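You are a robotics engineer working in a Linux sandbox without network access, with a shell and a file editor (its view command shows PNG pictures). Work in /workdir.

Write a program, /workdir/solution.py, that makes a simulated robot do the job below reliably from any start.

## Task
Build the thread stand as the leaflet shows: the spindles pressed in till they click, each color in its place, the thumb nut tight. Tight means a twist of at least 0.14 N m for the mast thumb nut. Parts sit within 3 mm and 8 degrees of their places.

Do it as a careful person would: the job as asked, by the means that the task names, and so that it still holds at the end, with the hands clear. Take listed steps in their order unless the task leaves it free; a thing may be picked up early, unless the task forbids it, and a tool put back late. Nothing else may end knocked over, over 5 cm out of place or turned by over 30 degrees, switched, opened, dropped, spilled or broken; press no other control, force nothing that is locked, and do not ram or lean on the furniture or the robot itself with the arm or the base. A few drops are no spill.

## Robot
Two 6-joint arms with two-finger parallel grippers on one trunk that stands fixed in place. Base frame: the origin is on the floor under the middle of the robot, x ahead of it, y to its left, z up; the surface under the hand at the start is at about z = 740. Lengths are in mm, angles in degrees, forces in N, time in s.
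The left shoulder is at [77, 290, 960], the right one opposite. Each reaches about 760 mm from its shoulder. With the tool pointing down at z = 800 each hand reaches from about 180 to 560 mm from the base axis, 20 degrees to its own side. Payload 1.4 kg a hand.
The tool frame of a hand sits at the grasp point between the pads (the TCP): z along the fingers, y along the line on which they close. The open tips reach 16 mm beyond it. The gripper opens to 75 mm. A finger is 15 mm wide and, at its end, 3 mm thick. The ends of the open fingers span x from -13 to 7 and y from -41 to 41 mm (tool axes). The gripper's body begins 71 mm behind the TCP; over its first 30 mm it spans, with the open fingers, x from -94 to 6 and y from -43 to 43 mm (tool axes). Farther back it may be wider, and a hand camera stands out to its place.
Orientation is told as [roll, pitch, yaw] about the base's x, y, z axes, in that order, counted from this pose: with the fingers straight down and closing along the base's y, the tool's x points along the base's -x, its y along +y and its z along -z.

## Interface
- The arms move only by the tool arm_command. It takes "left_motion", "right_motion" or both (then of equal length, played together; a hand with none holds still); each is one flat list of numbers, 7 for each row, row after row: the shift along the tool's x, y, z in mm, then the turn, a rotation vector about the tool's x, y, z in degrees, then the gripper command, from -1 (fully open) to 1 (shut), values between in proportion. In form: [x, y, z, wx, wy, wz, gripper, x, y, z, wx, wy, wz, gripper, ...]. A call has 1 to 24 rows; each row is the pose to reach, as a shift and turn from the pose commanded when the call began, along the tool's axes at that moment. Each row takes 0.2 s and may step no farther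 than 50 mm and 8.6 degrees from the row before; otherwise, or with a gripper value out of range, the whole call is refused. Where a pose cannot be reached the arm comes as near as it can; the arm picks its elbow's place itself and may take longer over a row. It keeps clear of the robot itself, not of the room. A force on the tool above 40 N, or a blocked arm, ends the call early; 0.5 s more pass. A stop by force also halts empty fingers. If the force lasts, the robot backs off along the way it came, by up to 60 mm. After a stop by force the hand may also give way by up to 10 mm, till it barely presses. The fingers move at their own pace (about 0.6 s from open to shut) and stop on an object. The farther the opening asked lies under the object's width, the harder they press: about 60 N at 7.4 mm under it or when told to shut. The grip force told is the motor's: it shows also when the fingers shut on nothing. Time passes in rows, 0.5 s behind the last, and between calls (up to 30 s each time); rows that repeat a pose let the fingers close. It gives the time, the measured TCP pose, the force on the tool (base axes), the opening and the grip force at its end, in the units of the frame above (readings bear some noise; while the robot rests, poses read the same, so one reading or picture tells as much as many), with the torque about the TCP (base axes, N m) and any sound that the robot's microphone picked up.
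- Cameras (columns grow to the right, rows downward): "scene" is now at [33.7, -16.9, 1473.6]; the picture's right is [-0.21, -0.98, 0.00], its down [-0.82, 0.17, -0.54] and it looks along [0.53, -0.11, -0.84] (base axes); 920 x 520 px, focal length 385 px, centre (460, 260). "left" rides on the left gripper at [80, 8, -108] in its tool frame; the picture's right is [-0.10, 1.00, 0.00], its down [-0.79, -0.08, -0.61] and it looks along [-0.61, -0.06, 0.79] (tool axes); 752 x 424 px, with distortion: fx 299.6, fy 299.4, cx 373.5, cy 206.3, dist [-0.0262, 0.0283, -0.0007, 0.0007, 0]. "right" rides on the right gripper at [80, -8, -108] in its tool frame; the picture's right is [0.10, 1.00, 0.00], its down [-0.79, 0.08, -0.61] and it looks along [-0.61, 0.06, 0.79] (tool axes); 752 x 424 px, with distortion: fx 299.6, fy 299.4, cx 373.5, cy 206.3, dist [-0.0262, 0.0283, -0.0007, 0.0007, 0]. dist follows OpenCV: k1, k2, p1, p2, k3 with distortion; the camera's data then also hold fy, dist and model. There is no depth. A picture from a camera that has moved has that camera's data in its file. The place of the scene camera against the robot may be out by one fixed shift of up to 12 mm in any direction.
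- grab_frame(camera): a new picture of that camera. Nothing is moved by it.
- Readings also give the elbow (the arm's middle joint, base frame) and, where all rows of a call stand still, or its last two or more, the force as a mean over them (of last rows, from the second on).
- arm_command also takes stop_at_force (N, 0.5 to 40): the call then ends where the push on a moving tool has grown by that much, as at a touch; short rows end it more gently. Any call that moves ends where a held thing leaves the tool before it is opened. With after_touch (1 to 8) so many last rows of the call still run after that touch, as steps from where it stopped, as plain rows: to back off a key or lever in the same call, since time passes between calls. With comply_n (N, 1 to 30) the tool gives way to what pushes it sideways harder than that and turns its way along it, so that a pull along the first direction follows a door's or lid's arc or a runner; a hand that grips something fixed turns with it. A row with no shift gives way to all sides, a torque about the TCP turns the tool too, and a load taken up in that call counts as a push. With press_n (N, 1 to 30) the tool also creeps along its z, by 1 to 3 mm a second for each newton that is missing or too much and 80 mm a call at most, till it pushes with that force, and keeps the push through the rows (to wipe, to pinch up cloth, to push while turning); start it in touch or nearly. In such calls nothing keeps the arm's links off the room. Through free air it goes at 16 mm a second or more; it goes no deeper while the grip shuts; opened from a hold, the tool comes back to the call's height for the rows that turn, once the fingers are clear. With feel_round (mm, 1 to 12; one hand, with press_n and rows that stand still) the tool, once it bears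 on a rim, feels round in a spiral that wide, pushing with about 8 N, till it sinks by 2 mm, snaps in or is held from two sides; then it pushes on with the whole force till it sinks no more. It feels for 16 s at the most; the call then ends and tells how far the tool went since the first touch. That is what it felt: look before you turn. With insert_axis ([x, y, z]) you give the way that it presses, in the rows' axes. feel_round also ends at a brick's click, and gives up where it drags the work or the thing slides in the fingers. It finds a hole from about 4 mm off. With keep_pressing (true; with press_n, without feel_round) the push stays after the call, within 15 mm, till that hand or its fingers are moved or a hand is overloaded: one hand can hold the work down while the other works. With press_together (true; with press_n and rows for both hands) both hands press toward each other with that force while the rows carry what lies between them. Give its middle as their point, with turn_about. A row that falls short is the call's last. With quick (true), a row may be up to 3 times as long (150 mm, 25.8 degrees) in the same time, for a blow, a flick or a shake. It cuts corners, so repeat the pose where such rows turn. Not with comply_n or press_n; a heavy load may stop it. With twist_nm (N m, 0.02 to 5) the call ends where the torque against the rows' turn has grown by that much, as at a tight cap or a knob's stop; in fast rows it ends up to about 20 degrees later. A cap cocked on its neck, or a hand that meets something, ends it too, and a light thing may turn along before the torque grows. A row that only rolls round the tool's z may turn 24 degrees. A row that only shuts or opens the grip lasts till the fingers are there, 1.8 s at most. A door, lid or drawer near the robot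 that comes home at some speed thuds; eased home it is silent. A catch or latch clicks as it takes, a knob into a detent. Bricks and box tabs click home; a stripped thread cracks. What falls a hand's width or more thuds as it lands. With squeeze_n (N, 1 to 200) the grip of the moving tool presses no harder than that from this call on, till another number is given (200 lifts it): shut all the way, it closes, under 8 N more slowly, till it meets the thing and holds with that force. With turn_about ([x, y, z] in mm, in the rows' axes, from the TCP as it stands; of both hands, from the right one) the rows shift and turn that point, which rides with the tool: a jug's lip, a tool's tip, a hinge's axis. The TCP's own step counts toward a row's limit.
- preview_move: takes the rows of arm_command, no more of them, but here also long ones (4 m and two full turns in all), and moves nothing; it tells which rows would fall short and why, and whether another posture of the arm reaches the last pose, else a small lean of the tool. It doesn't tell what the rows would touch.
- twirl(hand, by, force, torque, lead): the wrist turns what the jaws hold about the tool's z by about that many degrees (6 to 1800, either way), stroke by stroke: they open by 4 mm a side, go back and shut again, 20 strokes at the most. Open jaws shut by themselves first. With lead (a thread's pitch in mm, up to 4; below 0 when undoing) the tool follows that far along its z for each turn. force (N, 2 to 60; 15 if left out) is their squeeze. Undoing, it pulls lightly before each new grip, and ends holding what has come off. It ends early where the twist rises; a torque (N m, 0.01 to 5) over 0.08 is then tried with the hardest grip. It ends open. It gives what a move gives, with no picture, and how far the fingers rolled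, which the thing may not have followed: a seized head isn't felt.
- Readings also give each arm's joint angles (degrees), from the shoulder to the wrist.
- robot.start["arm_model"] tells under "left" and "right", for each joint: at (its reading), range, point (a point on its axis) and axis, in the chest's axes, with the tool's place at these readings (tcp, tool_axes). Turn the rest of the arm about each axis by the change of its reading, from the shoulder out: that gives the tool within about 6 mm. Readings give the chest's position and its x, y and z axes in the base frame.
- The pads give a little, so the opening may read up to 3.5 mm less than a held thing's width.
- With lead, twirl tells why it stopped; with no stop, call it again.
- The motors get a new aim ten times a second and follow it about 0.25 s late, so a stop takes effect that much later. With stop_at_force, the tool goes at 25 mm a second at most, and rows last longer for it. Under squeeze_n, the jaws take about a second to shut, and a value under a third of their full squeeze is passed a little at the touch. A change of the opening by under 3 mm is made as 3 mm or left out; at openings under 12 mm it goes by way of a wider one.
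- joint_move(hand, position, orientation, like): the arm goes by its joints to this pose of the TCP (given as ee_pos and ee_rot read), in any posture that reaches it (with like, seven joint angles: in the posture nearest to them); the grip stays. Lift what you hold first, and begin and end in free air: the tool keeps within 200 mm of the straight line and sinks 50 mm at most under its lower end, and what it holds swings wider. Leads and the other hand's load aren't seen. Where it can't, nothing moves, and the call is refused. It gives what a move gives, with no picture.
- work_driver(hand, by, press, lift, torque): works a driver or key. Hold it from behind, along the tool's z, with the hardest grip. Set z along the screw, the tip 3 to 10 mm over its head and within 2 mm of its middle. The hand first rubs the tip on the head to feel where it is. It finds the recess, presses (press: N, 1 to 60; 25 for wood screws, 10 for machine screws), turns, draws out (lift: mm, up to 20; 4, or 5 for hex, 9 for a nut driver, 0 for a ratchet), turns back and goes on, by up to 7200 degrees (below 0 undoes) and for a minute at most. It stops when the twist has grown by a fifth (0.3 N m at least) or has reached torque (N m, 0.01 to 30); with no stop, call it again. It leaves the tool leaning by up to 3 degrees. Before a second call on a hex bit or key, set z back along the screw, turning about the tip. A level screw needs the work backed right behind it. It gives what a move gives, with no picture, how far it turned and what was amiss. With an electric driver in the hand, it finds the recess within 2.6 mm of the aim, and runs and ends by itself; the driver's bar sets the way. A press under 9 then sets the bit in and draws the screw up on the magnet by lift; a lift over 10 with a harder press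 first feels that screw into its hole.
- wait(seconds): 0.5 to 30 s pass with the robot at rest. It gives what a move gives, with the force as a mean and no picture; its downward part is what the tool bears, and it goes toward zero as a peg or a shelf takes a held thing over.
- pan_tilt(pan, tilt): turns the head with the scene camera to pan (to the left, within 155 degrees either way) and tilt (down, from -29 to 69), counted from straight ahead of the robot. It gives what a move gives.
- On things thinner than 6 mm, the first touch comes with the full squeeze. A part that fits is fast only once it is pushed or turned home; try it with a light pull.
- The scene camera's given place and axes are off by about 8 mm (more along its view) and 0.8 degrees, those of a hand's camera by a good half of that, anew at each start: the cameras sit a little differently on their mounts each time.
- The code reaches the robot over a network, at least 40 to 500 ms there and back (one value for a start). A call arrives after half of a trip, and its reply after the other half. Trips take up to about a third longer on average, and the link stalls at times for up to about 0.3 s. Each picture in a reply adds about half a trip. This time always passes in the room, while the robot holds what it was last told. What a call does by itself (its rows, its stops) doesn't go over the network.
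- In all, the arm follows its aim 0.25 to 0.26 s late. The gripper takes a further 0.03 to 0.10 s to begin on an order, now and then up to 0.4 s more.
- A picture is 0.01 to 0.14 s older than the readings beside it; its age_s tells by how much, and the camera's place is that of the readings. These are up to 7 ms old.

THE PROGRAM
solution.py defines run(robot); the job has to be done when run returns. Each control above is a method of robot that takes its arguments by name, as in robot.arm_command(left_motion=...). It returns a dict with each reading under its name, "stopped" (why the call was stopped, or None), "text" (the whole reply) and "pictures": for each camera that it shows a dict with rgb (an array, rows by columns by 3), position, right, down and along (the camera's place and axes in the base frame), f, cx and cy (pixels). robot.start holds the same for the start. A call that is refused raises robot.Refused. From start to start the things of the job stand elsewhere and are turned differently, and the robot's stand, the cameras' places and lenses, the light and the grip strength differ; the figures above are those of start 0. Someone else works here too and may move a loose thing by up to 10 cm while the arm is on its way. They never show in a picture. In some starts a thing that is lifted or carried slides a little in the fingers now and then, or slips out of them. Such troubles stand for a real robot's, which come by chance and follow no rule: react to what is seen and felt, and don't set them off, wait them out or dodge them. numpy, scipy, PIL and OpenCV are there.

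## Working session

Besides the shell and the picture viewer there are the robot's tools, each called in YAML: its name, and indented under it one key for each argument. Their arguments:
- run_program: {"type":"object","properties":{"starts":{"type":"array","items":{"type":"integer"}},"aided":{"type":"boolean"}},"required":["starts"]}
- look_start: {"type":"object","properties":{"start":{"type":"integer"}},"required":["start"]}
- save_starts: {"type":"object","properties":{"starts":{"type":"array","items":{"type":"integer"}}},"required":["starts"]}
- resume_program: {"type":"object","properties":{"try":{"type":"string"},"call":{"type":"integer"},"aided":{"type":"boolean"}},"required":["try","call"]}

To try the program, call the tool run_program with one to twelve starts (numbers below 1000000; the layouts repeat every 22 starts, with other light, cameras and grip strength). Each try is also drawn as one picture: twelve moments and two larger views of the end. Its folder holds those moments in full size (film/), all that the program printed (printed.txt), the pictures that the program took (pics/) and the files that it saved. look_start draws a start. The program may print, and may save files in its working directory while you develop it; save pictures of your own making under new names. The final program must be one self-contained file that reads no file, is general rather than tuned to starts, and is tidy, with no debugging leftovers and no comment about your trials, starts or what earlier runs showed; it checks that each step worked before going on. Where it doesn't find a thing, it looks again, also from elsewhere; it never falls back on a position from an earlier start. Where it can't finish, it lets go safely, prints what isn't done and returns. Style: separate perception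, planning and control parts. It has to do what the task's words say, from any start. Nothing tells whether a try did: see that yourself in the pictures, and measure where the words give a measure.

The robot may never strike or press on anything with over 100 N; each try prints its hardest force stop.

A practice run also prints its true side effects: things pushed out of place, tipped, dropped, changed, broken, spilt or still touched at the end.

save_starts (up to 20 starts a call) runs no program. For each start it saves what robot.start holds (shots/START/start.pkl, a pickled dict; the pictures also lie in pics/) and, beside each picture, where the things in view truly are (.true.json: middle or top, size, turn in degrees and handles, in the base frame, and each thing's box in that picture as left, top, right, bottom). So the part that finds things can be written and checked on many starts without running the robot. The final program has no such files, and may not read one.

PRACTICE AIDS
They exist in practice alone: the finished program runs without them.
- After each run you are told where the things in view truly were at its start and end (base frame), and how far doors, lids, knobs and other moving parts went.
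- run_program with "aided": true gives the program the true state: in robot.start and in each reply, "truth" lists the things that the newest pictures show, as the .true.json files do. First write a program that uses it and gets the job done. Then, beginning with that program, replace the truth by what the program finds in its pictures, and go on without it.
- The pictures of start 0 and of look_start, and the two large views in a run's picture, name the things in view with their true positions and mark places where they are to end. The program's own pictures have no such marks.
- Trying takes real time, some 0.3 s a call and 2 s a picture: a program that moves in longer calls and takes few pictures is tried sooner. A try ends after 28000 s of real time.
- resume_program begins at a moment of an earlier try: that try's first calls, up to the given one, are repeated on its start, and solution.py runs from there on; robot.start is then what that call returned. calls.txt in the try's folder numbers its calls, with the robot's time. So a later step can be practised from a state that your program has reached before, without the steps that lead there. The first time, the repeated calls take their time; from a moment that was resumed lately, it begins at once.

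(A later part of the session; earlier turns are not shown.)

```bash
cd /workdir && cat src/k_handling.py src/n_job.py
```

```text
from contextlib import suppress
import numpy as np
from a_geometry import *
from c_things import *
from f_world import *
from g_planning import *
from h_control import *
from j_sight import *
from tracing import trace

# ======================================================================== control: handling the parts

HOVER = 7.0


def parking_reading(arm):
    return tool_pose((220, 430 * arm.side, 1010), 25 * arm.side)


def travel(world, arm, T):
    posture = arm.postures_for(T)
    route = arm.chain.slack(posture) > -1 and plan_route(arm, world, posture)
    if not route:
        raise Mishap(f"the {arm.name} arm has no free way")
    arm.follow(route)


def park(world, arm):
    if norm(place_of(arm.reading) - place_of(parking_reading(arm))) > 20:
        travel(world, arm, arm.calibration.true_pose(parking_reading(arm)))


def other_arm(world, arm):
    return next(other for other in world.arms if other is not arm)


def post_lookout(world, arms, target, **wishes):
    """Sends the arm that is best placed for it to look at the target. Gives that arm, or None."""
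    plans = [plan for arm in arms for plan in plan_lookout(arm, world, target, **wishes)]
    for cost, arm, tool in sorted(plans, key=lambda plan: plan[0])[:30:3]:
        route = plan_route(arm, world, arm.postures_for(tool))
        trace("lookout", arm, cost, tool, route)
        if route:
            arm.follow(route)
            return arm
    return None


def rock_flat(arm, grip):
    """Rocks the fingers on a bar that they hold by its corners, pressing it down, till it lies flat on the pads."""
    for angle in (4, 7, 10):
        if arm.opening > grip.width + 1:
            turns = np.outer(angle * np.sin(np.linspace(0, 2 * np.pi, 13)), arm.aim[:3, 1])
            arm.must_play(np.r_[arm.loaded(nudged(arm.aim, np.c_[0 * turns, turns]), -4 * Z), [arm.aim]])
            trace("note", "rocked", angle, arm.opening)


def take(world, part, transfer, rise=LIFT):
    """Grips the part as planned and lifts it."""
    arm, grip, planned = transfer.arm, transfer.grip, part.middle
    park(world, other_arm(world, arm))
    arm.release_opening = opening_for(part.kind, grip)
    arm.open_to(arm.release_opening)
    travel(world, arm, backed(part.T @ transfer.tool_on_part, BACK_OFF))
    for distance in (18, 3):
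        if not see_lying(world, arm, part) or norm(part.middle - planned) > 14:
            part.doubt = 12.0
            arm.glide(backed(arm.tool, 30))
            raise Mishap(f"the {part.name} isn't where it was")
        arm.glide(backed(part.T @ transfer.tool_on_part, distance), pace=5.0)
    tool = part.T @ transfer.tool_on_part
    arm.settle(tool, across=1.0, along=1.2)
    arm.close(part.kind.squeeze)
    trace("closed", arm, part, tool)
    if grip.twist:
        rock_flat(arm, grip)
    if not grip.fits(arm.opening):
        part.doubt = 8.0
        part.shunned.append(grip)
        arm.open_to(arm.release_opening)
        arm.glide(backed(tool, BACK_OFF))
        raise Mishap(f"the fingers missed the {part.name}")
    off = difference(inverse(arm.tool) @ tool, np.eye(4)) * (1, 0, 1, 0, 1, 0)
    arm.hold(part, nudged(np.eye(4), off) @ inverse(grip.holding))
    arm.shift(rise * Z, pace=5.0)
    if transfer.final:
        see_held(world, arm)
        check_grip(arm)


def shove(world, part, plan):
    """Moves the part along its support with the shut fingertips."""
    arm, way, planned = plan.arm, plan.way, part.middle
    trace("drag", part, arm, plan.tool, way)
    park(world, other_arm(world, arm))
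    arm.open_to(PINCH_OPENING)
    travel(world, arm, shifted(plan.tool, LIFT * Z))
    if not see_lying(world, arm, part) or norm(part.middle - planned) > 8:
        part.doubt = 12.0
        raise Mishap(f"the {part.name} isn't where it was")
    tool = shifted(plan.tool, part.middle - planned)
    arm.close(10)
    arm.glide(shifted(tool, 5 * Z), pace=5.0)
    arm.settle(shifted(tool, 4 * Z), across=1.0, along=2.0)
    start = shifted(arm.aim, (place_of(tool - arm.tool)[2] - plan.load / 2) * Z)
    shifts = np.outer(np.r_[0, 0, 0, eased(norm(way) / 4), 1], way @ axes_of(arm.calibration.robot_base))
    forces = -plan.load * np.outer(np.minimum(np.arange(len(shifts)) / 2, 1), Z)
    arm.must_play(arm.loaded(shifted(start, shifts), forces))
    trace("slid", arm, shifted(tool, way))
    arm.glide(shifted(arm.tool, LIFT * Z), pace=5.0)
    arm.open_to(PINCH_OPENING)
    part.suspect(shifted(part.T, way))


def check_grip(arm):
    if arm.has_slid:
        raise Mishap(f"the {arm.held.name} has slid in the fingers")


def let_go(arm):
    """Opens the fingers round what they hold, and backs off."""
    arm.relax()
    arm.held = None
    arm.open_to(arm.release_opening)
    arm.glide(backed(arm.tool, BACK_OFF), pace=6.0)


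def height_over(goal, T):
    return (place_of(T) - place_of(goal)) @ axis_of(goal)


def raised(goal, height):
    return shifted(goal, height * axis_of(goal))


def carry_over(world, arm, goal, rise):
    """Brings the held part to rise mm over the goal, turned as suits the arm."""
    goal = plan_placing(arm, world, goal, rise)
    if goal is None:
        raise Mishap(f"the {arm.held.name} lies badly in the hand")
    travel(world, arm, raised(goal, rise) @ inverse(arm.in_hand))


def set_down(world, arm, goal):
    """Puts the held part down on a level support."""
    part = arm.held
    goal = plan_placing(arm, world, goal, LIFT)
    if goal is None:
        raise Mishap(f"the {part.name} lies badly in the hand")
    travel(world, arm, shifted(goal, LIFT * Z) @ inverse(arm.in_hand))
    with suppress(Mishap):
        see_held(world, arm)
    goal = part.kind.like(goal, part.T)
    arm.glide(shifted(goal, HOVER * Z) @ inverse(arm.in_hand), pace=5.0)
    arm.settle(shifted(goal, 5 * Z), across=2.0)
    arm.shift(-9 * Z, pace=2.0)
    let_go(arm)
    part.doubt = 8.0
    trace("set_down", part)


def put_aside(world, arm, is_urgent=True):
    """Puts the held part down at a free spot. Unless that is urgent, it is kept if it can't be laid at rest."""
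    goal = plan_parting(arm, world, is_urgent)
    if goal is not None:
        set_down(world, arm, goal)
    elif is_urgent:
        raise Mishap(f"the {arm.held.name} can't be put down")


def withdraw(world, arm):
    """Takes the hand, and what it holds, clear of whatever it is near."""
    solids = [(BASE, world.base), (BOARD, np.eye(4)), (TABLE_TOP, np.eye(4)), *world.occluders(arm.held)]

    def room(shape, T):
        return min(shape.gaps(T[None], *solid)[0] for solid in solids)

    if arm.held:
        rise = next((rise for rise in range(0, 90, 5) if room(arm.held.shape, shifted(arm.held.T, rise * Z)) > 5), 0)
        if rise:
            arm.glide(shifted(arm.tool, rise * Z), pace=4.0)
    elif room(arm.shape, arm.tool) < 10:
        arm.open_to(max(arm.opening, arm.release_opening))
        arm.glide(backed(arm.tool, BACK_OFF), pace=6.0)
import numpy as np
from m_fitting_in import *
from tracing import trace

# ======================================================================== the job

ATTEMPTS = 14


class Job:
    """Builds the stand in the leaflet's order, and keeps a list of what is still to do."""

    def __init__(self, robot):
        self.link, self.world = Link(robot), World()
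        self.world.arms = [Arm(self.link, "left"), Arm(self.link, "right")]
        self.to_do = ["bobbin", "mast", "spindles", "cone holders", "cones", "guide bar", "thumb nut"]
        self.awkward = []

    def run(self):
        world = self.world
        colours = self.get_ready()
        self.fit(BOBBIN, [Place(BOBBIN_SEAT)])
        mast, = self.fit(MAST, [Place(MAST_SEAT)])
        spindles = self.fit(SPINDLE, [Place(seat) for seat in SPINDLE_SEATS])
        holders = self.fit(HOLDER, [Place(at(0, 0, COLLAR), spindle) for spindle in spindles])
        self.fit(CONE, [Place(at(0, 0, FLANGE), holder) for holder in holders], colours)
        bar, = self.fit(BAR, [Place(at(0, 0, MAST_SHOULDER), mast)])
        nut, = (part for part in world.parts if part.kind is NUT)
        self.persist(self.fasten, nut, Place(at(0, 0, BAR_THICKNESS + THREAD_START), bar))
        if abs(world.skew_of(bar) - 1) > 2.2:
            self.persist(centre_bar, world, bar, min(world.skew_of(bar) + 5.5, 1.5))
        self.to_do = [f"check of the {part.name}" for part in self.persist(unseen_parts, world)]
        if self.to_do:
            raise Mishap("not all parts show in their places")

    def get_ready(self):
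        """Finds everything. Gives the cones' colours from left to right."""
        world = self.world
        for arm in world.arms:
            arm.jump(parking_reading(arm))
        colours = survey_room(self.link, world)
        loose = [*(Part(CONE, colour=colour) for colour in colours), Part(NUT),
                 *(Part(HOLDER) for _ in range(3)), Part(BOBBIN)]
        world.parts = [Part(MAST, MAST_ON_BEARERS, 1.0), Part(BAR, BAR_ON_BEARERS, 1.0),
                       *(Part(SPINDLE, seat, 1.0) for seat in RACK_SEATS), *loose]
        view = clear_view(world)
        find_stand(world, view)
        spot_parts(world, view)
        for arm in world.arms:
            self.persist(calibrate, world, arm)
        for part in sorted(world.placed(), key=lambda part: -part.middle[1]):
            if part.doubt > 2 and not self.persist(locate, world, part):
                part.lose()
        for part in loose:
            self.persist(make_sure_of, world, part)
        stand = [(shape, world.base @ T) for shape, T in FINISHED_STAND]
        self.awkward = [part for part in loose if part.kind is not BOBBIN and not stays_handy(world, part, stand)]
        trace("step", self, "ready")
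        return colours

    def persist(self, action, *arguments):
        """Does the action, putting things right and trying again where it goes wrong."""
        for attempt in range(ATTEMPTS):
            try:
                if attempt:
                    self.recover(attempt)
                return action(*arguments)
            except (Mishap, ValueError) as mishap:  # a fit or a plan with nothing to go on raises the latter
                trace("mishap", self, mishap)
                print(f"Trouble: {mishap}.")
                last = mishap
        raise last

    def recover(self, attempt):
        """Draws the hands back and looks for the stand.

        A held part is put down if it has slid, else at every other attempt.
        """
        world = self.world
        for arm in world.arms:
            withdraw(world, arm)
        find_stand(world, clear_view(world))
        for arm in world.arms:
            if arm.held and (attempt % 2 == 0 or arm.has_slid):
                put_aside(world, arm, is_urgent=attempt > 2)

    def fit(self, kind, places, colours=None):
        """Puts a part of the kind at each of the places. Gives the parts."""
        parts = []
        for place, colour in zip(places, colours or [None] * len(places)):
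            candidates = [part for part in self.world.parts if part.kind is kind and part.colour == colour
                          and not part.place]
            part = min(candidates, key=lambda part: (part not in self.awkward, part.T is None, -part.whereabouts[1]))
            self.awkward = [other for other in self.awkward if other is not part
                            and not self.persist(self.move_aside, other)]
            self.persist(self.install, part, place)
            parts.append(part)
            trace("step", self, part.name)
        self.to_do.pop(0)
        return parts

    def move_aside(self, part):
        """Moves a part to a free spot if a hand can get at it. Tells whether it could."""
        world = self.world
        if world.holder_of(part):
            put_aside(world, world.holder_of(part))
            return True
        take_stock(world)
        bring_within_reach(world, part)
        transfer = plan_staging(world, part)
        trace("plan", part, transfer)
        if transfer:
            take(world, part, transfer)
            set_down(world, transfer.arm, transfer.goal)
        return transfer is not None

    def fetch(self, part, place):
        """Gets the part into a hand that can bring it to its place, by way of free spots if need be."""
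        world = self.world
        for _ in range(7):
            bring_within_reach(world, part)
            goal, rise = world.pose_of(place), part.kind.entry + HOVER
            transfer = plan_transfer(world, part, goal, rise + 10)
            trace("plan", part, transfer)
            if transfer is None:
                self.make_room(part)
                continue
            if part.has_to_click and transfer.final and stands_in(world, part, place):
                return take(world, part, transfer, 0.0)
            is_threaded = norm(place_of(part.T - goal)[:2]) < 5
            take(world, part, transfer, max(rise - height_over(goal, part.T), 10) if is_threaded else LIFT)
            if transfer.final:
                return
            set_down(world, transfer.arm, transfer.goal)
        raise Mishap(f"no hand can bring the {part.name} to its place")

    def make_room(self, part):
        """Moves a neighbour out of the way of a part that no hand can grip, or else pushes the part into the open."""
        neighbours = [other for other in self.world.placed(part) if other.kind.round and not other.place
                      and other.kind is not SPINDLE and norm(other.middle - part.middle) < 120]
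        if any(self.move_aside(other)
               for other in sorted(neighbours, key=lambda other: norm(other.middle - part.middle))):
            return
        push = plan_push(self.world, part)
        if push is None:
            part.dead_ends.append(part.middle)
            part.lose()
            raise Mishap(f"no hand can get at the {part.name}")
        shove(self.world, part, push)

    def install(self, part, place):
        world = self.world
        if not world.holder_of(part):
            view = take_stock(world, part)
            if is_found_in_place(world, part, place) and not part.has_to_click:
                return world.seat(part, place)
            if part.T is not None and part.level and seems_moved(view, part):
                part.doubt = 12.0
            self.fetch(part, place)
        arm = world.holder_of(part)
        put_in(world, arm, place)
        if not sits_in_place(world, [arm, other_arm(world, arm)], part, place):
            raise Mishap(f"the {part.name} doesn't sit in its place")
        if part.has_to_click:
            raise Mishap(f"the {part.name} hasn't clicked yet")
        world.seat(part, place)

    def fasten(self, nut, place):
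        """Sets the nut on its thread, runs it down, and tightens it on the bar once that stands square."""
        world, bar = self.world, place.host
        if not nut.place:
            self.install(nut, place)
            trace("step", self, "nut on")
        screwing = Screwing(world, nut)
        screwing.approach()
        screwing.run_down(1.0)
        if abs(world.skew_of(bar) - 1) > 1.5:
            screwing.leave()
            centre_bar(world, bar, 1.5)
            screwing.approach()
        trace("step", self, "run down")
        screwing.tighten()
        screwing.leave()

    def finish(self):
        """Puts down what is still held, and takes the hands away."""
        for arm in self.world.arms:
            try:
                withdraw(self.world, arm)
                if arm.held:
                    put_aside(self.world, arm)
                park(self.world, arm)
            except Exception as trouble:
                print(f"The {arm.name} hand couldn't be cleared: {trouble}.")


def run(robot):
    job = Job(robot)
    try:
        job.run()
        print("The thread stand is built.")
    except Exception as trouble:
        trace("mishap", job, trouble)
        print(f"Stopped: {trouble}. Not done: {', '.join(job.to_do)}.")
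    job.finish()
```

```bash
cd /workdir && cat src/h_control.py src/l_finding.py
```

```text
import numpy as np
from scipy.spatial.transform import Rotation
from a_geometry import *
from b_kinematics import *
from c_things import *
from d_fitting import *
from e_calibration import *
from f_world import *

# ======================================================================== control: the arms


class Link:
    """The robot's controls, its latest readings, and what its microphone picked up."""

    def __init__(self, robot):
        self.robot, self.readings, self.arms, self.heard = robot, robot.start, [], []

    def call(self, name, **arguments):
        try:
            reply = getattr(self.robot, name)(**arguments)
        except self.robot.Refused as refusal:
            raise Mishap(f"{name} was refused: {refusal}")
        self.heard += [line for line in reply["text"].splitlines() if line.startswith("heard")]
        if "left_ee_pos" in reply:
            self.readings = reply
            for arm in self.arms:
                arm.update()
        return reply

    @property
    def has_heard_click(self):
        return any("snap" in sound or "click" in sound for sound in self.heard)

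    def view(self, camera):
        return View(self.call("grab_frame", camera=camera)["pictures"][camera])


class Head:
    """The camera on the robot's head, and its pose in the world's frame."""

    def __init__(self, link, camera):
        self.link, self.camera = link, camera

    def view(self):
        """A picture with the arms masked out."""
        view = self.link.view("scene")
        view.camera = self.camera
        for arm in self.link.arms:
            for body in arm.bodies:
                view.blocked |= view.silhouette(*body, grow=8)
        return view


class Arm:
    """One arm with its gripper and camera. Poses are true poses in the world's frame, but for the reading and the aim.

    snags are the postures at which it was held up by something unforeseen.
    """

    STIFFNESS = np.array([80, 80, 80, 10, 10, 10.0])  # of the joints, in N m per radian

    def __init__(self, link, name):
        self.link, self.name = link, name
        self.side = 1 if name == "left" else -1
        self.chain, self.mount = Chain(self.side), camera_mount(self.side)
        self.held, self.in_hand, self.as_gripped = None, None, None
        self.held_width, self.has_slid = 0.0, False
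        self.release_opening, self.snags = FULL_OPENING, []
        self.aim, self.grip = self._reading(), -1.0
        self.calibration = Calibration(self.chain, np.eye(4), self.chain.solve(self.aim))
        self.update()
        link.arms.append(self)

    def read(self, key):
        return np.array(self.link.readings[f"{self.name}_{key}"], float)

    def _reading(self):
        turn = Rotation.from_euler("xyz", self.read("ee_rot"), degrees=True).as_matrix()
        return pose(turn @ DOWN, self.read("ee_pos"))

    def update(self):
        self.reading, self.opening = self._reading(), float(self.read("grip_width"))
        self.posture = self.chain.nearest(self.reading)
        self.calibration.follow(self.posture)
        self.tool = self.calibration.true_pose(self.reading)
        if self.held:
            self.held.T = self.tool @ self.in_hand

    def hold(self, part, in_hand):
        self.held, self.in_hand, self.as_gripped = part, in_hand, in_hand
        self.held_width, self.has_slid = self.opening, False
        self.update()

    def check_hold(self):
        if self.held and self.opening < self.held_width / 3:
            part, self.held = self.held, None
            part.lose()
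            raise Mishap(f"the {part.name} slipped out of the {self.name} hand")

    @property
    def shape(self):
        return hand_shape(self.side, round(self.opening))

    @property
    def bodies(self):
        """The hand and the forearm: their shapes and poses."""
        elbow, wrist = apply(self.calibration.robot_base, self.chain.forward(self.posture)[1][2:4])
        return [(self.shape, self.tool), (FOREARM, pose(swing(Z, wrist - elbow), elbow))]

    @property
    def shoulder(self):
        return apply(self.calibration.robot_base, self.chain.points[0])

    def postures_for(self, tools):
        return self.chain.solve(self.calibration.reading_for(tools, rounds=2))

    def tools_at(self, postures):
        return nudged(self.calibration.robot_base @ self.chain.forward(postures)[0], self.calibration.error(postures))

    def view(self):
        """A picture from the hand's camera, with the gripper masked out."""
        view = self.link.view(self.name)
        view.camera = self.tool @ self.mount
        view.blocked |= view.silhouette(gripper_shape(round(self.opening)), self.tool, grow=3)
        return view

    def play(self, aims, **options):
        """Sends the arm through these aims, one row each. Gives the reason if it was stopped on the way."""
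        aims = self.chain.forward(self.chain.nearest(np.asarray(aims)))[0]
        for first in range(0, len(aims), 24):
            stopped = self._send(inverse(self.aim) @ aims[first:first + 24], **options)
            self.aim = aims[first:first + 24][-1]
            if stopped:
                if self.held:
                    self._send(pose(p=np.zeros((4, 3))))  # fingers that have lost their hold shut meanwhile
                self.aim = self.reading
                self.jump(self.reading)
            self.check_hold()
            if stopped:
                return stopped
        return None

    def _send(self, rows, **options):
        rows = np.c_[place_of(rows), turn_of(axes_of(rows)), np.full(len(rows), self.grip)]
        reply = self.link.call("arm_command", **{self.name + "_motion": rows.ravel().tolist()}, **options)
        return reply["stopped"] or ("a pose is out of reach" if "out of reach" in reply["text"] else None)

    def must_play(self, aims, **options):
        stopped = self.play(aims, **options)
        if stopped:
            self.snags.append(self.posture)
            raise Mishap(f"the {self.name} arm was stopped: {stopped}")

    def jump(self, reading):
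        """Goes by the joints to a reading, which also makes the commanded pose known exactly."""
        q = self.chain.nearest(reading)
        reading = self.chain.forward(q)[0]
        angles = Rotation.from_matrix(axes_of(reading) @ DOWN).as_euler("xyz", degrees=True)
        reply = self.link.call("joint_move", hand=self.name, position=place_of(reading).tolist(),
                               orientation=angles.tolist(), like=[q[0], q[1], 0.0, *q[2:]])
        self.aim = self.reading if reply["stopped"] else reading

    def follow(self, route):
        """Goes through the postures after the first, straight in the joints."""
        start = self.chain.nearest(self.aim)
        for end in route[1:]:
            way = self.chain.forward(np.linspace(start, end, 21))[0]
            moves = difference(way[1:], way[:-1])
            length = 20 * max(norm(moves[:, :3]).max() / 40, norm(moves[:, 3:]).max() / 7.5)
            pieces = int(length / 14) + 1
            shares = np.concatenate([(piece + eased(length / pieces)) / pieces for piece in range(pieces)])
            for postures in np.split(start + np.outer(shares, end - start), pieces):
                self.must_play(self.chain.forward(postures)[0])
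            start = end

    def nudge(self, twist, pace=8.0):
        """Moves the aim by a twist in the robot's axes, in rows of pace mm at most."""
        shares = eased(max(norm(twist[:3]), 4 * norm(twist[3:])) / pace)
        self.must_play(nudged(self.aim, np.outer(shares, twist)))

    def glide(self, T, pace=8.0):
        """Sends the tool straight to T."""
        self.nudge(difference(self.calibration.reading_for(T), self.aim), pace)

    def relax(self):
        """Takes the push off what the hand touches."""
        self.nudge(difference(self.reading, self.aim), pace=5.0)

    @property
    def lead(self):
        """The pose that fine moves go by: that of the held part, else that of the tool."""
        return self.held.T if self.held else self.tool

    def correct(self, twist, pace=3.0):
        """Moves the aim by as much as should give the lead this twist."""
        target = moved(self.tool, twist, place_of(self.lead))
        self.nudge(difference(self.calibration.reading_for(target), self.reading), pace)

    def shift(self, by, pace=8.0):
        self.correct(np.r_[by, 0, 0, 0], pace)

    def settle(self, T, across=0.6, along=2.0, tries=6):
        """Corrects the aim till the lead is at T."""
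        for _ in range(tries):
            miss = difference(T, self.lead)
            if norm(miss[:2]) < across and abs(miss[2]) < along and norm(miss[3:]) < 0.8:
                break
            if norm(miss[:3]) > 45:
                raise Mishap(f"the {self.name} hand isn't where it was sent")
            self.correct(miss * (0.8, 0.8, 0.6, 0.7, 0.7, 0.7))

    def loaded(self, aims, forces):
        """The aims at which the soft joints push with these forces while the lead is where the given aims have it."""
        q = self.chain.nearest(aims)
        T, points, axes = self.chain.forward(q)
        levers = np.cross(axes, place_of(T @ inverse(self.tool) @ self.lead)[..., None, :] - points) / 1000
        torques = (levers * (forces @ axes_of(self.calibration.robot_base))[..., None, :]).sum(-1)
        return self.chain.forward(q + np.degrees(torques / self.STIFFNESS))[0]

    def open_to(self, opening, then=()):
        self.grip = float(np.clip(1 - 2 * opening / FULL_OPENING, -1, 1))
        self.must_play([self.aim, *then])

    def close(self, force, then=()):
        self.grip = 1.0
        self.must_play([self.aim, self.aim, *then], squeeze_n=force)

    def close_and_twist(self, force, aims, torque):
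        """Grips and goes through the aims. Tells whether the torque against their turn grew to this."""
        self.grip = 1.0
        return "torque" in (self.play([self.aim, self.aim, *aims], squeeze_n=force, twist_nm=torque) or "")
from contextlib import suppress
import numpy as np
from k_handling import *
from tracing import trace

# ======================================================================== control: looking for things

HEAD_POSES = ((0, 55), (18, 48), (-18, 48), (0, 42), (0, 65))


def survey_room(link, world):
    """Finds the board, the base and what stands about, and reads the leaflet. Gives the cones' colours in order."""
    for pan, tilt in HEAD_POSES:
        link.call("pan_tilt", pan=pan, tilt=tilt)
        view = link.view("scene")
        board = find_board(view)
        leaflet = board and read_leaflet(view.at(board[1]))
        if leaflet:
            break
    else:
        raise Mishap("the parts board and the leaflet don't show")
    (robot_base, camera), (colours, sheet) = board, leaflet
    for arm in world.arms:
        arm.calibration = Calibration(arm.chain, robot_base, arm.posture)
        arm.update()
    world.head = Head(link, camera)
    world.fixtures = [(TRUNK, robot_base), (BEYOND_TABLE, np.eye(4))]
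    world.clutter = [(shape, np.eye(4)) for shape in (sheet, *Survey(view.at(camera), world).clutter())]
    return colours


def free_arms(world):
    return [arm for arm in world.arms if not arm.held]


def clear_view(world):
    """A picture from the head with the free arms out of the way."""
    for arm in free_arms(world):
        park(world, arm)
    return world.head.view()


def find_stand(world, view):
    """Follows the base to where the head's picture shows it, if it has moved. Tells whether it shows."""
    T = find_base(view, world)
    if T is not None and (np.abs(difference(T, world.base)) > (2.5, 2.5, 2.5, 1.5, 1.5, 1.5)).any():
        world.move_base(T)
    return T is not None


def calibrate(world, arm):
    """Finds where the hand's camera sits and how the arm's readings are off, by looking at the base."""
    mount, good_looks = None, 0
    looks = ((0, 0, 60, 290), (0, 60, 40, 225), (30, 130, 70, 225), (0, 0, 45, 360), (0, 40, 70, 290))
    for x, y, elevation, distance in looks:
        if post_lookout(world, [arm], apply(world.base, (x, y * arm.side, 10)), elevation=elevation, distance=distance):
            if mount is None:
                mount = find_camera_mount(arm.link.view(arm.name), arm.side, arm.opening)
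                arm.mount = arm.mount if mount is None else mount
            good_looks += see_stand(world, arm)
        if good_looks == 3:
            return park(world, arm)
    raise Mishap(f"the {arm.name} hand's camera doesn't show the base")


def locate(world, part):
    """Takes a close look at a part whose place is roughly known, and more from elsewhere if in doubt.

    Tells whether it is there.
    """
    recognition = (LongRecognition if part.kind.long else Recognition)(world, part)
    for _ in range(recognition.LOOKS):
        arm = post_lookout(world, free_arms(world), recognition.focus, subjects=[part], sights=recognition.sights)
        if arm is None:
            break
        recognition.add(placed_view(world, arm))
        if recognition.is_sure:
            part.T, part.level, part.doubt = recognition.best.T, recognition.best.is_level, 2.0
            return True
        if recognition.is_hopeless:
            break
    return False


def leads(world, part):
    """Rough poses of a lost part: by what is new to the head's camera, by all it shows, then by the hands' cameras."""
    view, last = clear_view(world), part.lost_at
    find_stand(world, view)
    if part.backdrop:
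        yield from Survey(view, world, part.backdrop).spots(part)[:3]
    yield from Survey(view, world).spots(part)[:3]
    targets = np.array([(0, 0, 0), (140, 0, 0), (-170, 0, 0), *zip(*grid((-120, 120), (-200, 200), 0)), (-40, 380, 0),
                        (-40, -380, 0)])
    for target in [last * (1, 1, 0), *targets[np.argsort(norm(targets - last))]]:
        arm = post_lookout(world, free_arms(world), target * 1.0, distance=290.0)
        if arm:
            yield from Survey(placed_view(world, arm), world).spots(part)[:2]


def search_for(world, part):
    """Looks all over the table for a part that isn't where it was thought to be."""
    part.lose()
    tried = 2 * part.dead_ends
    for T in leads(world, part):
        middle = apply(T, part.shape.middle)
        if sum(norm(middle - other) < 10 + part.shape.radius / 3 for other in tried) < 1 + (len(tried) > 8):
            tried.append(middle)
            part.suspect(T)
            if locate(world, part):
                return
            part.T = None
    part.dead_ends.clear()
    raise Mishap(f"the {part.name} doesn't show anywhere")


def spot_parts(world, view):
    """Gives each part that has no pose yet a rough one, by the head's picture."""
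    survey = Survey(view, world)
    for part in world.parts:
        part.backdrop = Snapshot(view)
        if part.T is None:
            part.suspect(next(iter(survey.spots(part)), None))


def make_sure_of(world, part):
    if part.T is None or part.doubt > 2 and not locate(world, part):
        search_for(world, part)


def bring_within_reach(world, part):
    """Makes sure where the part lies, and draws it nearer while it is too far out for a good grip."""
    make_sure_of(world, part)
    for _ in range(3):
        plan = is_far_out(world, part) and plan_drag(world, part)
        if not plan:
            break
        shove(world, part, plan)
        make_sure_of(world, part)


def take_stock(world, *without):
    """Looks over the table from the head, and finds again what has been moved."""
    view = clear_view(world)
    if not find_stand(world, view) and not (post_lookout(world, world.arms[:1], place_of(world.base), distance=290.0)
                                            and see_stand(world, world.arms[0])):
        raise Mishap("the base doesn't show")
    loose = world.placed(*world.seated, *without)
    for part in loose:
        if seems_moved(view, part):
            trace("note", "moved?", part.name)
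            part.doubt = 12.0
    for part in loose:
        with suppress(Mishap):
            make_sure_of(world, part)
            part.backdrop = Snapshot(view)
    return view


def is_found_in_place(world, part, place):
    """Whether a part that was last known to be close to its place sits in it, by a good look from both hands."""
    target = apply(world.pose_of(place), part.shape.middle)
    if norm((part.whereabouts - target)[:2]) > 30:
        return False
    arms, sights = [], []
    for arm in world.arms:
        if post_lookout(world, [arm], target, subjects=[part, place.host], sights=sights, elevation=40.0):
            arms.append(arm)
            sights.append(target - place_of(arm.tool @ arm.mount))
    return sits_in_place(world, arms, part, place)


def unseen_parts(world):
    """The seated parts that don't show in their places from any side, but for those that the cones cover."""
    unseen = [part for part in world.seated if part.kind not in (SPINDLE, HOLDER)]
    for arm, height in ((arm, height) for height in (60, 160, 10) for arm in world.arms):
        target = apply(world.base, (20, 30 * arm.side, height))
        if unseen and post_lookout(world, [arm], target, subjects=world.seated, elevation=35.0, distance=225.0):
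            shown = seen_in_place(world, arm)
            unseen = [part for part in unseen if part not in shown]
            park(world, arm)
    return unseen
```

```bash
cd /workdir && cat src/c_things.py src/f_world.py
```

```text
from functools import lru_cache
from itertools import product
import numpy as np
from a_geometry import *
from c_shapes import *

# ======================================================================== the gripper and the kit

FULL_OPENING = 75.0
FINGERTIP = np.array([7.0, 0, 15.2])  # the edge of the shut fingers that is lowest when they point down and outward
FOREARM_RADIUS = 55.0
FOREARM = Shape().rod((0, 0, -40), (0, 0, 290), FOREARM_RADIUS)


def camera_mount(side):
    along, right = unit([-0.6093, -0.06 * side, 0.7906]), unit([-0.0977 * side, 0.9952, 0])
    down = unit(np.cross(along, right))
    return pose(np.c_[np.cross(down, along), down, along], (81.2, 7.3 * side, -107.9))


def finger_outline(opening):
    """The edges of the fingers that the hand's camera sees clearly, in the tool's frame."""
    corners = np.array([(8.4, 22.3, -48), (7.3, 7.8, -10.7), (7.6, 2.85, 15.8), (7.6, 0, 15.8), (-6, 0, 14.8),
                        (-43.6, 1.8, -30)]) + opening / 2 * Y
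    return Shape().outline(corners, closed=False).outline(corners * (1, -1, 1), closed=False)


@lru_cache(None)
def gripper_shape(opening):
    """The fingers and the gripper's body, in the tool's frame."""
    sections = [((-6, 7.5), 3, 15.7), ((-27.5, 7.5), 8, -10.5), ((-64, 8.5), 25, -54)]
    shape = Shape()
    for side in (-1, 1):
        for pair in zip(sections, sections[1:]):
            shape.hull([(x, side * (opening / 2 + y), z) for xs, thick, z in pair for x in xs for y in (0, thick)])
    shape.block((-94, 9), (-opening / 2 - 26, opening / 2 + 26), (-75, -54))
    return shape.block((-94, 9), (-46, 46), (-100, -66))


@lru_cache(None)
def hand_shape(side, opening):
    """All that moves with the tool and may hit things, with some room to spare round the camera and the wrist."""
    shape, mount = Shape(), camera_mount(side)
    for corners in gripper_shape(opening).corners:
        shape.hull(corners)
    shape.block((-12, 12), (-12, 12), (-26, -1), mount).rod((-20, 0, -135), apply(mount, -14 * Z), 8)
    return shape.rod((-44, 0, -100), (-44, 0, -140), 40).rod((-44, 0, -135), (-44, 0, -200), 88)


# The world's frame lies on the parts board, under the middle of the base as it is laid out;
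# x points away from the robot. The base's own frame starts out the same.
TABLE = -11.0
BOARD_X, BOARD_Y = (-76.3, 183.0), (-359.7, 359.7)
RACK_SEATS = [at(-31.5, y, 16.0) for y in (168.0, 210.0, 252.0)]
MAST_ON_BEARERS = pose(turn_about(X, 90), (133.5, 290.5, 14.0))
BAR_ON_BEARERS = at(153.0, -200.0, 8.0)

SPINDLE_SEATS = [at(-25.5, y, 18.0) for y in (75.0, 0.0, -75.0)]
BOBBIN_SEAT, PIN_TOP = at(38.5, -80.0, 22.0), 39.5
MAST_SEAT, SOCKET_TOP = at(38.5, 0.0, 10.0), 40.0
SPINDLE_FOOT, SPINDLE_TOP, COLLAR, FLANGE = -14.0, 74.0, 4.0, 4.0
MAST_SHOULDER, TENON_TOP, STUD_TOP, BAR_THICKNESS = 191.0, 198.0, 211.0, 8.0
THREAD_START = 5.5  # how far above the bar the nut takes on the thread


def base_shape():
    shape = Shape().box((-56.5, 18.2), (-109.8, 109.8), (2.7, 18)).box((18.2, 56), (-109.8, 109.8), (2.7, 9.7))
    for seat in SPINDLE_SEATS:
        shape.rim(4.25, 18, seat[:2, 3])
    shape.box((25.6, 51.4), (-12.9, 12.9), (9.7, SOCKET_TOP)).rectangle((32.1, 44.9), (-6.4, 6.4), SOCKET_TOP)
    pin = BOBBIN_SEAT[:2, 3]
    return shape.frustum((7.8, 9.7), (7.8, 22), pin).frustum((2.65, 22), (2.65, PIN_TOP), pin)


def bar_shape():
    shape = Shape().box((-9, 9), (-88, 88), (0, BAR_THICKNESS)).rectangle((-4.35, 4.35), (-4.35, 4.35), BAR_THICKNESS)
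    for root, eye in ((75, 75), (-12, 0), (-75, -75)):
        shape.rod((-9, root, 4), (-59, eye, 4), 1.3).rod((-64, eye, 2.8), (-64, eye, 5.2), 6.2)
        shape.rim(6, 4.5, (-64, eye)).rim(4, 4.5, (-64, eye))
    return shape


BASE = base_shape()
BOARD = Shape().box(BOARD_X, BOARD_Y, (TABLE, -0.2), foot=False).box((-43.4, -19.4), (150.2, 270.1), (0, 15.8))
BOARD_FOOT = Shape().rectangle(BOARD_X, BOARD_Y, TABLE)
BOARD_PLAN = Shape().block(BOARD_X, BOARD_Y, (-999, 999))
RACK = Shape().block((-43.4, -19.4), (150.2, 270.1), (0, 15.8))
BEARERS = Shape()
for bearer_xs, bearer_y in (((118, 149), 245), ((118, 149), 135), ((125, 168), -155), ((125, 168), -245)):
    BEARERS.block(bearer_xs, (bearer_y - 3.5, bearer_y + 3.5), (0, 8))
TABLE_TOP = Shape().block((-900, 900), (-1200, 1200), (TABLE - 100, TABLE))
BEYOND_TABLE = Shape().block((-500, 600), (630, 900), (TABLE, 220)).block((-500, 600), (720, 900), (TABLE, 370))
TRUNK = (Shape().block((-200, 60), (-50, 50), (700, 1400))  # in the robot's frame
         .block((-200, 180), (-420, 420), (856, 897))
         .rod((60, 300, 893), (60, 300, 1010), 64).rod((60, -300, 893), (60, -300, 1010), 64))


def support_level(point):
    on_board = BOARD_X[0] < point[0] < BOARD_X[1] and BOARD_Y[0] < point[1] < BOARD_Y[1]
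    return 0.0 if on_board else TABLE


class Grip:
    """A way to hold a part: the point on it that lies depth beyond the TCP, and the tool's angles, in a frame on it.

    Fingers that close with a cant or a twist turn the part till it lies flat on the pads; span is the room that it
    takes up between them at first. A makeshift grip only serves to move the part to a handier place.
    """

    def __init__(self, point, width, depth, tilt, lean=0.0, azimuth=0.0, cant=0.0, twist=0.0, span=None, cost=0.0,
                 makeshift=False, frame=np.eye(4)):
        R = turn_about(Z, azimuth) @ turn_about(X, lean) @ turn_about(-Y, tilt) @ DOWN
        tool = pose(R, point) @ at(0, 0, -depth)
        self.holding, self.closing = frame @ tool, frame @ moved(tool, np.array([0, 0, 0, cant, 0, twist]), point)
        self.width, self.span, self.cant, self.twist = width, span or width, cant, twist
        self.cost, self.makeshift = cost, makeshift

    def fits(self, opening):
        """Whether fingers that stop at this opening hold the part as meant."""
        return opening > 2.5 if self.width is None else max(self.width - 4.5, self.width / 4) < opening < self.width + 3


def scoops(height, span, depth):
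    """Grips that take a round part anyhow, from whatever side a hand can reach."""
    return [Grip(height * Z, None, depth, tilt, lean, span=span, cost=20, makeshift=True)
            for tilt in range(-165, 181, 15) for lean in steps(80, 20)]


def over_tips(height, depth, tilt):
    """The point on a part's axis at which a grip keeps the fingertips at this height."""
    return Z * (height + (15.7 - depth) * abs(np.cos(np.radians(tilt))) + 7.5 * abs(np.sin(np.radians(tilt))))


def depth_for(overlap, tilt):
    """The depth of a grip at which the fingertips reach so far past a part's axis."""
    sine, cosine = np.sin(np.radians(tilt)), np.cos(np.radians(tilt))
    length, width = (15.7, 7.5) if sine * cosine > 0 else (15.2, 6.0)
    return length - (overlap - width * abs(cosine)) / abs(sine)


def rod_grips(width, overlaps, balance, twists=(), frames=(np.eye(4),)):
    """Makeshift grips, from either end, on a rod that lies about; it runs along the z axis of the frames.

    overlaps maps heights on the rod to how far the fingertips reach past its axis.
    """
    slants = (0, 20, -20, 35, -35, 46, -46, 54, -54, 62, -62, 70, -70)
    turns = [*product(steps(60, 15), [0]), *product(steps(20, 20), twists)]
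    return [Grip(height * Z, width, depth_for(overlaps[height], upright + slant), upright + slant, cant=cant,
                 twist=twist, span=width + abs(cant) * (width + 12) / 54, makeshift=True, frame=frame,
                 cost=4 + (cant / 20) ** 2 + (twist / 15) ** 2 + abs(height - balance) / 18 + (slant / 40) ** 2)
            for frame, upright, slant, height, (cant, twist) in product(frames, (90, -90), slants, overlaps, turns)]


def level_frames(point, azimuth):
    """The two frames at the point whose z axis lies level toward the azimuth, and whose y axis lies level too."""
    return pose(turn_about(Z, azimuth) @ turn_about(Y, 90) @ turn_about(Z, (0, 180)), point)


def tilt_cost(tilt, best=35):
    return ((tilt - best) / 25) ** 2 if 0 <= tilt <= 70 else 4.0


class Kind:
    """A sort of part.

    play is the room that the open fingers leave it on each side; wobble, the degrees by which it may lie askew on the
    pads; slack, the mm and degrees by which it may be off when seated. entries are the heights above its seat at which
    it meets an opening, and touch is the force that feels it into them. rests maps the tilts at which it may be set
    down to the tilts at which it then lies. shades bounds the logarithm of its brightness over that of the table.
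    symmetry counts the turns about its axis that leave it the same.
    """

    def __init__(self, name, shape, grips, squeeze, play, wobble, slack, entries, rests, touch=2.5, shades=(-3, 3),
                 symmetry=36):
        self.name, self.shape, self.grips, self.squeeze, self.play = name, shape, grips, squeeze, play
        self.wobble, self.slack, self.rests, self.shades = wobble, slack, rests, shades
        self.entries, self.entry, self.touch = entries, entries[0], touch
        self.sound = np.array([not grip.makeshift for grip in grips])
        self.round, self.long = symmetry > 4, shape.radius > 60
        self.stands = self.round and 0 in rests
        self.turns = pose(turn_about(Z, np.arange(symmetry) * 360 / symmetry))

    def like(self, goal, T):
        """Of the poses in which such a part looks as it does at goal, the one nearest to T."""
        if self.round:
            return pose(swing(axis_of(T), axis_of(goal)) @ axes_of(T), place_of(goal))
        goals = goal @ self.turns
        return goals[norm(difference(goals, T)[:, 3:]).argmin()]

    def lying(self, point, R):
        """The pose of such a part, turned by R, on a level support at point."""
        lowest = (self.shape.samples @ R.T)[:, 2].min()
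        return pose(R, np.array(point, float) - (R @ self.shape.middle) * (1, 1, 0) - lowest * Z)

    def resting(self, point, tilt, azimuth):
        return self.lying(point, turn_about(Z, azimuth) @ turn_about(Y, tilt))

    def usual_rests(self):
        """The poses in which such a part mostly lies, round the origin."""
        tilt = min(self.rests)
        return [self.resting(np.zeros(3), tilt, azimuth)
                for azimuth in range(0, 1 if self.round and not tilt else 360, 6)]


# The logarithms of red over green and of green over blue.
TINTS = {"red": (1.0, 0.05), "yellow": (0.18, 1.0), "blue": (-0.35, -0.5), "purple": (0.35, -0.6), None: (0.0, 0.02)}
COLOURS = ("red", "yellow", "blue")
LOW_TILTS, ALL_TILTS = range(0, 66, 5), range(-170, 181, 10)
STEEP_TILTS = [tilt for tilt in ALL_TILTS if tilt not in LOW_TILTS]

BOBBIN = Kind(
    "bobbin",
    Shape().frustum((10.25, 0), (10.25, 1)).frustum((9.8, 1), (9.8, 10.6), rims=(False, False))
    .frustum((10.25, 10.6), (10.25, 11.6)).rim(3.1, 0).rim(3.1, 11.6),
    [Grip(over_tips(1, 11, tilt), 20.5, 11, tilt, cost=tilt_cost(tilt, 25)) for tilt in LOW_TILTS]
    + [Grip(5.8 * Z, 20.5, 9, tilt, cost=4) for tilt in ALL_TILTS] + scoops(5.8, 24, 11),
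    squeeze=20, play=7, wobble=2, slack=(0.3, 0.5), entries=[PIN_TOP - BOBBIN_SEAT[2, 3]], rests={0: 0, 25: 0, 90: 90})
NUT = Kind(
    "thumb nut",
    Shape().frustum((7, 0), (7, 5)).frustum((14.4, 5), (14.4, 14), rims=(True, False))
    .frustum((14.4, 14), (13.6, 15), rims=(False, True)).rim(3.9, 15).rim(3.9, 0),
    [Grip(over_tips(2, 10, tilt), 28, 10, tilt, cost=tilt_cost(tilt)) for tilt in LOW_TILTS]
    + [Grip(10 * Z, 28, depth, tilt, cost=4, makeshift=True) for tilt in ALL_TILTS for depth in (6, 12.5)]
    + scoops(10, 32, 11),
    squeeze=25, play=7, wobble=2, slack=((0.3, 0.3, 3), 1), rests={0: 0, 20: 0, 90: 90}, shades=(-4, -0.65),
    entries=[STUD_TOP - MAST_SHOULDER - BAR_THICKNESS - THREAD_START], touch=1.5)
HOLDER = Kind(
    "cone holder",
    Shape().frustum((21, 0), (21, FLANGE)).frustum((11.25, FLANGE), (9.85, 26.3), rims=(True, False))
    .frustum((9.85, 26.3), (8.5, 28.6), rims=(False, True)).rim(5.1, 28.6).rim(5.1, 0),
    [Grip(over_tips(height, depth, tilt), 21, depth, tilt, cost=tilt_cost(tilt) + cost)
     for tilt in LOW_TILTS for height, depth, cost in ((7, 6, 0), (13, 10, 2))]
    + [Grip(19 * Z, 21, 8, tilt, cost=3, makeshift=True) for tilt in ALL_TILTS]
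    + [Grip(height * Z, 21, depth, tilt, cant=cant, span=21 + abs(cant) / 4, cost=(cant / 25) ** 2 + depth / 2,
            makeshift=True)
       for tilt in range(20, 90, 3) for cant in (-40, -30, -18, 0, 18, 30, 40)
       for height, depth in ((21, 9), (25, 11), (26, 13))]
    + scoops(14, 44, 11),
    squeeze=20, play=6, wobble=1.5, slack=(0.4, 0.5), entries=[SPINDLE_TOP - COLLAR], rests={0: 0, 28: 0, 115: 115},
    touch=2.0, shades=(-0.15, 3))
CONE = Kind(
    "cone",
    Shape().frustum((22.1, 4.3), (16.6, 54), rims=(True, False)).frustum((16.6, 54), (15, 57), rims=(False, True))
    .frustum((9.7, 57), (9.7, 62)).rim(7.3, 62).frustum((14.5, 0), (14.5, 4.3), rims=(True, False)).rim(12, 0),
    [Grip(height * Z, 45 - 0.22 * height, 4, tilt, cost=tilt_cost(tilt)) for tilt in [*LOW_TILTS, *STEEP_TILTS]
     for height in (30, 40)] + scoops(30, 60, 8),
    squeeze=25, play=8, wobble=2.5, slack=(1, 2), entries=[SPINDLE_TOP - COLLAR - FLANGE], rests={0: 0, 96.3: 96.3})
SPINDLE = Kind(
    "spindle",
    Shape().frustum((4, -12.7), (4, 0)).frustum((8, 0), (8, COLLAR)).frustum((4, COLLAR), (4, 72), rims=(True, False))
    .frustum((4, 72), (2.2, SPINDLE_TOP), rims=(False, True)),
    [Grip(height * Z, 8, 4, tilt, cost=tilt_cost(tilt) + cost) for tilt in range(15, 66, 5)
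     for height, cost in ((38, 0), (52, 0.5))]
    + [Grip(height * Z, 8, depth, tilt, cost=tilt_cost(tilt) + depth / 2) for tilt in range(55, 71, 3)
       for height in (26, 38) for depth in (11, 13)]
    + rod_grips(8, {16: 5.6, 30: 5, 55: 3.7, 60: 2.6}, 30),
    squeeze=60, play=8, wobble=0.7, slack=(0, 0), entries=[-SPINDLE_FOOT], rests={93: 93})
MAST = Kind(
    "mast",
    Shape().box((-6, 6), (-6, 6), (1, MAST_SHOULDER)).box((-4, 4), (-4, 4), (MAST_SHOULDER, TENON_TOP))
    .frustum((2.9, TENON_TOP), (2.9, STUD_TOP)),
    [Grip(height * Z, 12, depth, tilt, twist=twist,
          cost=((tilt - 60) / 40) ** 2 + (twist / 25) ** 2 + abs(height - 95) / 40 + (depth - 5) / 8)
     for tilt in range(50, 131, 10) for height in (75, 95, 112, 130) for depth in (5, 10, 12)
     for twist in (-36, -30, -24, -12, 0, 12, 24, 30, 36)]
    + rod_grips(12, dict.fromkeys(range(14, 180, 27), 4), 95, twists=(-24, 24)),
    squeeze=60, play=9, wobble=0.5, slack=(0.2, (0.6, 0.6, 1.5)), entries=[SOCKET_TOP - MAST_SEAT[2, 3]],
    rests={90: 90}, symmetry=4)
BAR = Kind(
    "guide bar",
    bar_shape(),
    [Grip((-24, -8.4, 4), 2.5, depth, tilt, lean, azimuth=-13.5, cost=tilt_cost(tilt, 40) + (lean / 30) ** 2 + cost)
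     for tilt in LOW_TILTS for lean in steps(40, 10) for depth, cost in ((8, 0), (13, 3))]
    + [Grip((-24, -8.4, 4), 2.5, depth_for(3, 90 - tilt), tilt, azimuth=-13.5, cost=5) for tilt in range(15, 51, 5)]
    + [Grip((-24, 8.4, -4), 2.5, depth_for(3, 45), 45, azimuth=13.5, makeshift=True, frame=pose(turn_about(X, 180)))]
    + rod_grips(2.5, {15: 3, 36: 3}, 0, frames=level_frames((-9, -12, 4), 166.5))
    + rod_grips(18, dict.fromkeys((-45, 12, 45), 2.8), 0, frames=level_frames((0, 0, 4), 90)),
    squeeze=50, play=8, wobble=3, slack=(0.3, (0.7, 0.7, 2.5)), rests={0: 0, 90: 90, 180: 180}, shades=(-0.15, 3),
    symmetry=1, entries=[STUD_TOP - MAST_SHOULDER, TENON_TOP - MAST_SHOULDER], touch=1.5)

FINISHED_STAND = [(MAST.shape, MAST_SEAT), (BAR.shape, MAST_SEAT @ at(0, 0, MAST_SHOULDER)),
                  *((kind.shape, seat @ at(0, 0, z)) for seat in SPINDLE_SEATS
                    for kind, z in ((SPINDLE, 0), (CONE, COLLAR + FLANGE)))]
import numpy as np
from a_geometry import *
from c_things import *
from d_fitting import *

# ======================================================================== what is known of the room


class Mishap(Exception):
    """Something didn't go as planned."""


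class Part:
    """One part of the kit. T is its pose, None while it is lost; doubt says within how many mm that is known.

    A part lies level if its height and tilt follow from its support. It has a place once it sits on the stand.
    Grips that have failed on it are shunned. backdrop is the head's latest picture in which its pose was known.
    """

    def __init__(self, kind, T=None, doubt=12.0, colour=None):
        self.kind, self.shape, self.T, self.doubt, self.colour = kind, kind.shape, T, doubt, colour
        self.name = f"{colour} {kind.name}" if colour else kind.name
        self.level, self.place, self.has_to_click, self.shunned = True, None, kind is SPINDLE, []
        self.backdrop, self.lost_at, self.dead_ends = None, np.zeros(3), []

    def lose(self):
        self.T, self.lost_at = None, self.whereabouts

    def suspect(self, T):
        """Takes the part to lie roughly at T."""
        self.T, self.level, self.doubt = T, True, 12.0

    @property
    def whereabouts(self):
        return self.lost_at if self.T is None else self.middle

    @property
    def middle(self):
        return apply(self.T, self.shape.middle)


class Place:
    """Where a part belongs: at an offset from the part that carries it, or from the base."""

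    def __init__(self, offset, host=None):
        self.offset, self.host = offset, host


class World:
    def __init__(self):
        self.base, self.base_covariance = np.eye(4), scatter((0.3, 0.3, 0), (0, 0, 0.1))
        self.parts, self.seated, self.arms, self.clutter, self.fixtures = [], [], [], [], []
        self.head = None

    def base_was_touched(self):
        self.base_covariance = self.base_covariance + scatter((1.5, 1.5, 0), (0, 0, 0.7))

    def move_base(self, T):
        for part in self.seated:
            part.T = T @ inverse(self.base) @ part.T
        self.base, self.base_covariance = T, scatter((3, 3, 0), (0, 0, 1.5))

    @property
    def bars(self):
        """The guide bar, once it sits on the mast."""
        return [part for part in self.seated if part.kind is BAR]

    def skew_of(self, part):
        return difference(part.T, self.base)[5]

    def level_at(self, point):
        """The height of what a loose part would come to rest on from here."""
        for bar in self.bars:
            x, y, z = apply(inverse(bar.T), point)
            if abs(x) < 20 and abs(y) < 90 and z > 0:
                return bar.T[2, 3] + BAR_THICKNESS
        x, y, _ = apply(inverse(self.base), point)
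        on_base = abs(x) < 56 and abs(y) < 110
        return self.base[2, 3] + (18.0 if x < 18 else 9.7) if on_base else support_level(point)

    def seat(self, part, place):
        part.T, part.place, part.doubt = self.pose_of(place), place, 1.0
        self.seated.append(part)

    def unseat(self, part):
        part.place, part.doubt = None, 12.0
        self.seated.remove(part)

    def pose_of(self, place):
        return (place.host.T if place.host else self.base) @ place.offset

    def placed(self, *without):
        return [part for part in self.parts if part.T is not None and part not in without]

    def holder_of(self, part):
        return next((arm for arm in self.arms if arm.held is part), None)

    def occluders(self, *without):
        return [(part.shape, part.T) for part in self.placed(*without)]

    def grippers(self, *without):
        return [(gripper_shape(round(arm.opening)), arm.tool) for arm in self.arms if arm not in without]

    def supports(self):
        return [(TABLE_TOP, np.eye(4)), (BOARD, np.eye(4)), (BEARERS, np.eye(4))]

    def obstacles(self, *without):
        """Shapes, their poses, and how much extra room to leave them."""
        return ([(BASE, self.base, 0.0)] + [(*thing, 0.0) for thing in self.clutter + self.fixtures]
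                + [(part.shape, part.T, part.doubt) for part in self.placed(*without)]
                + [(*body, 12.0) for arm in self.arms if arm not in without for body in arm.bodies])
```

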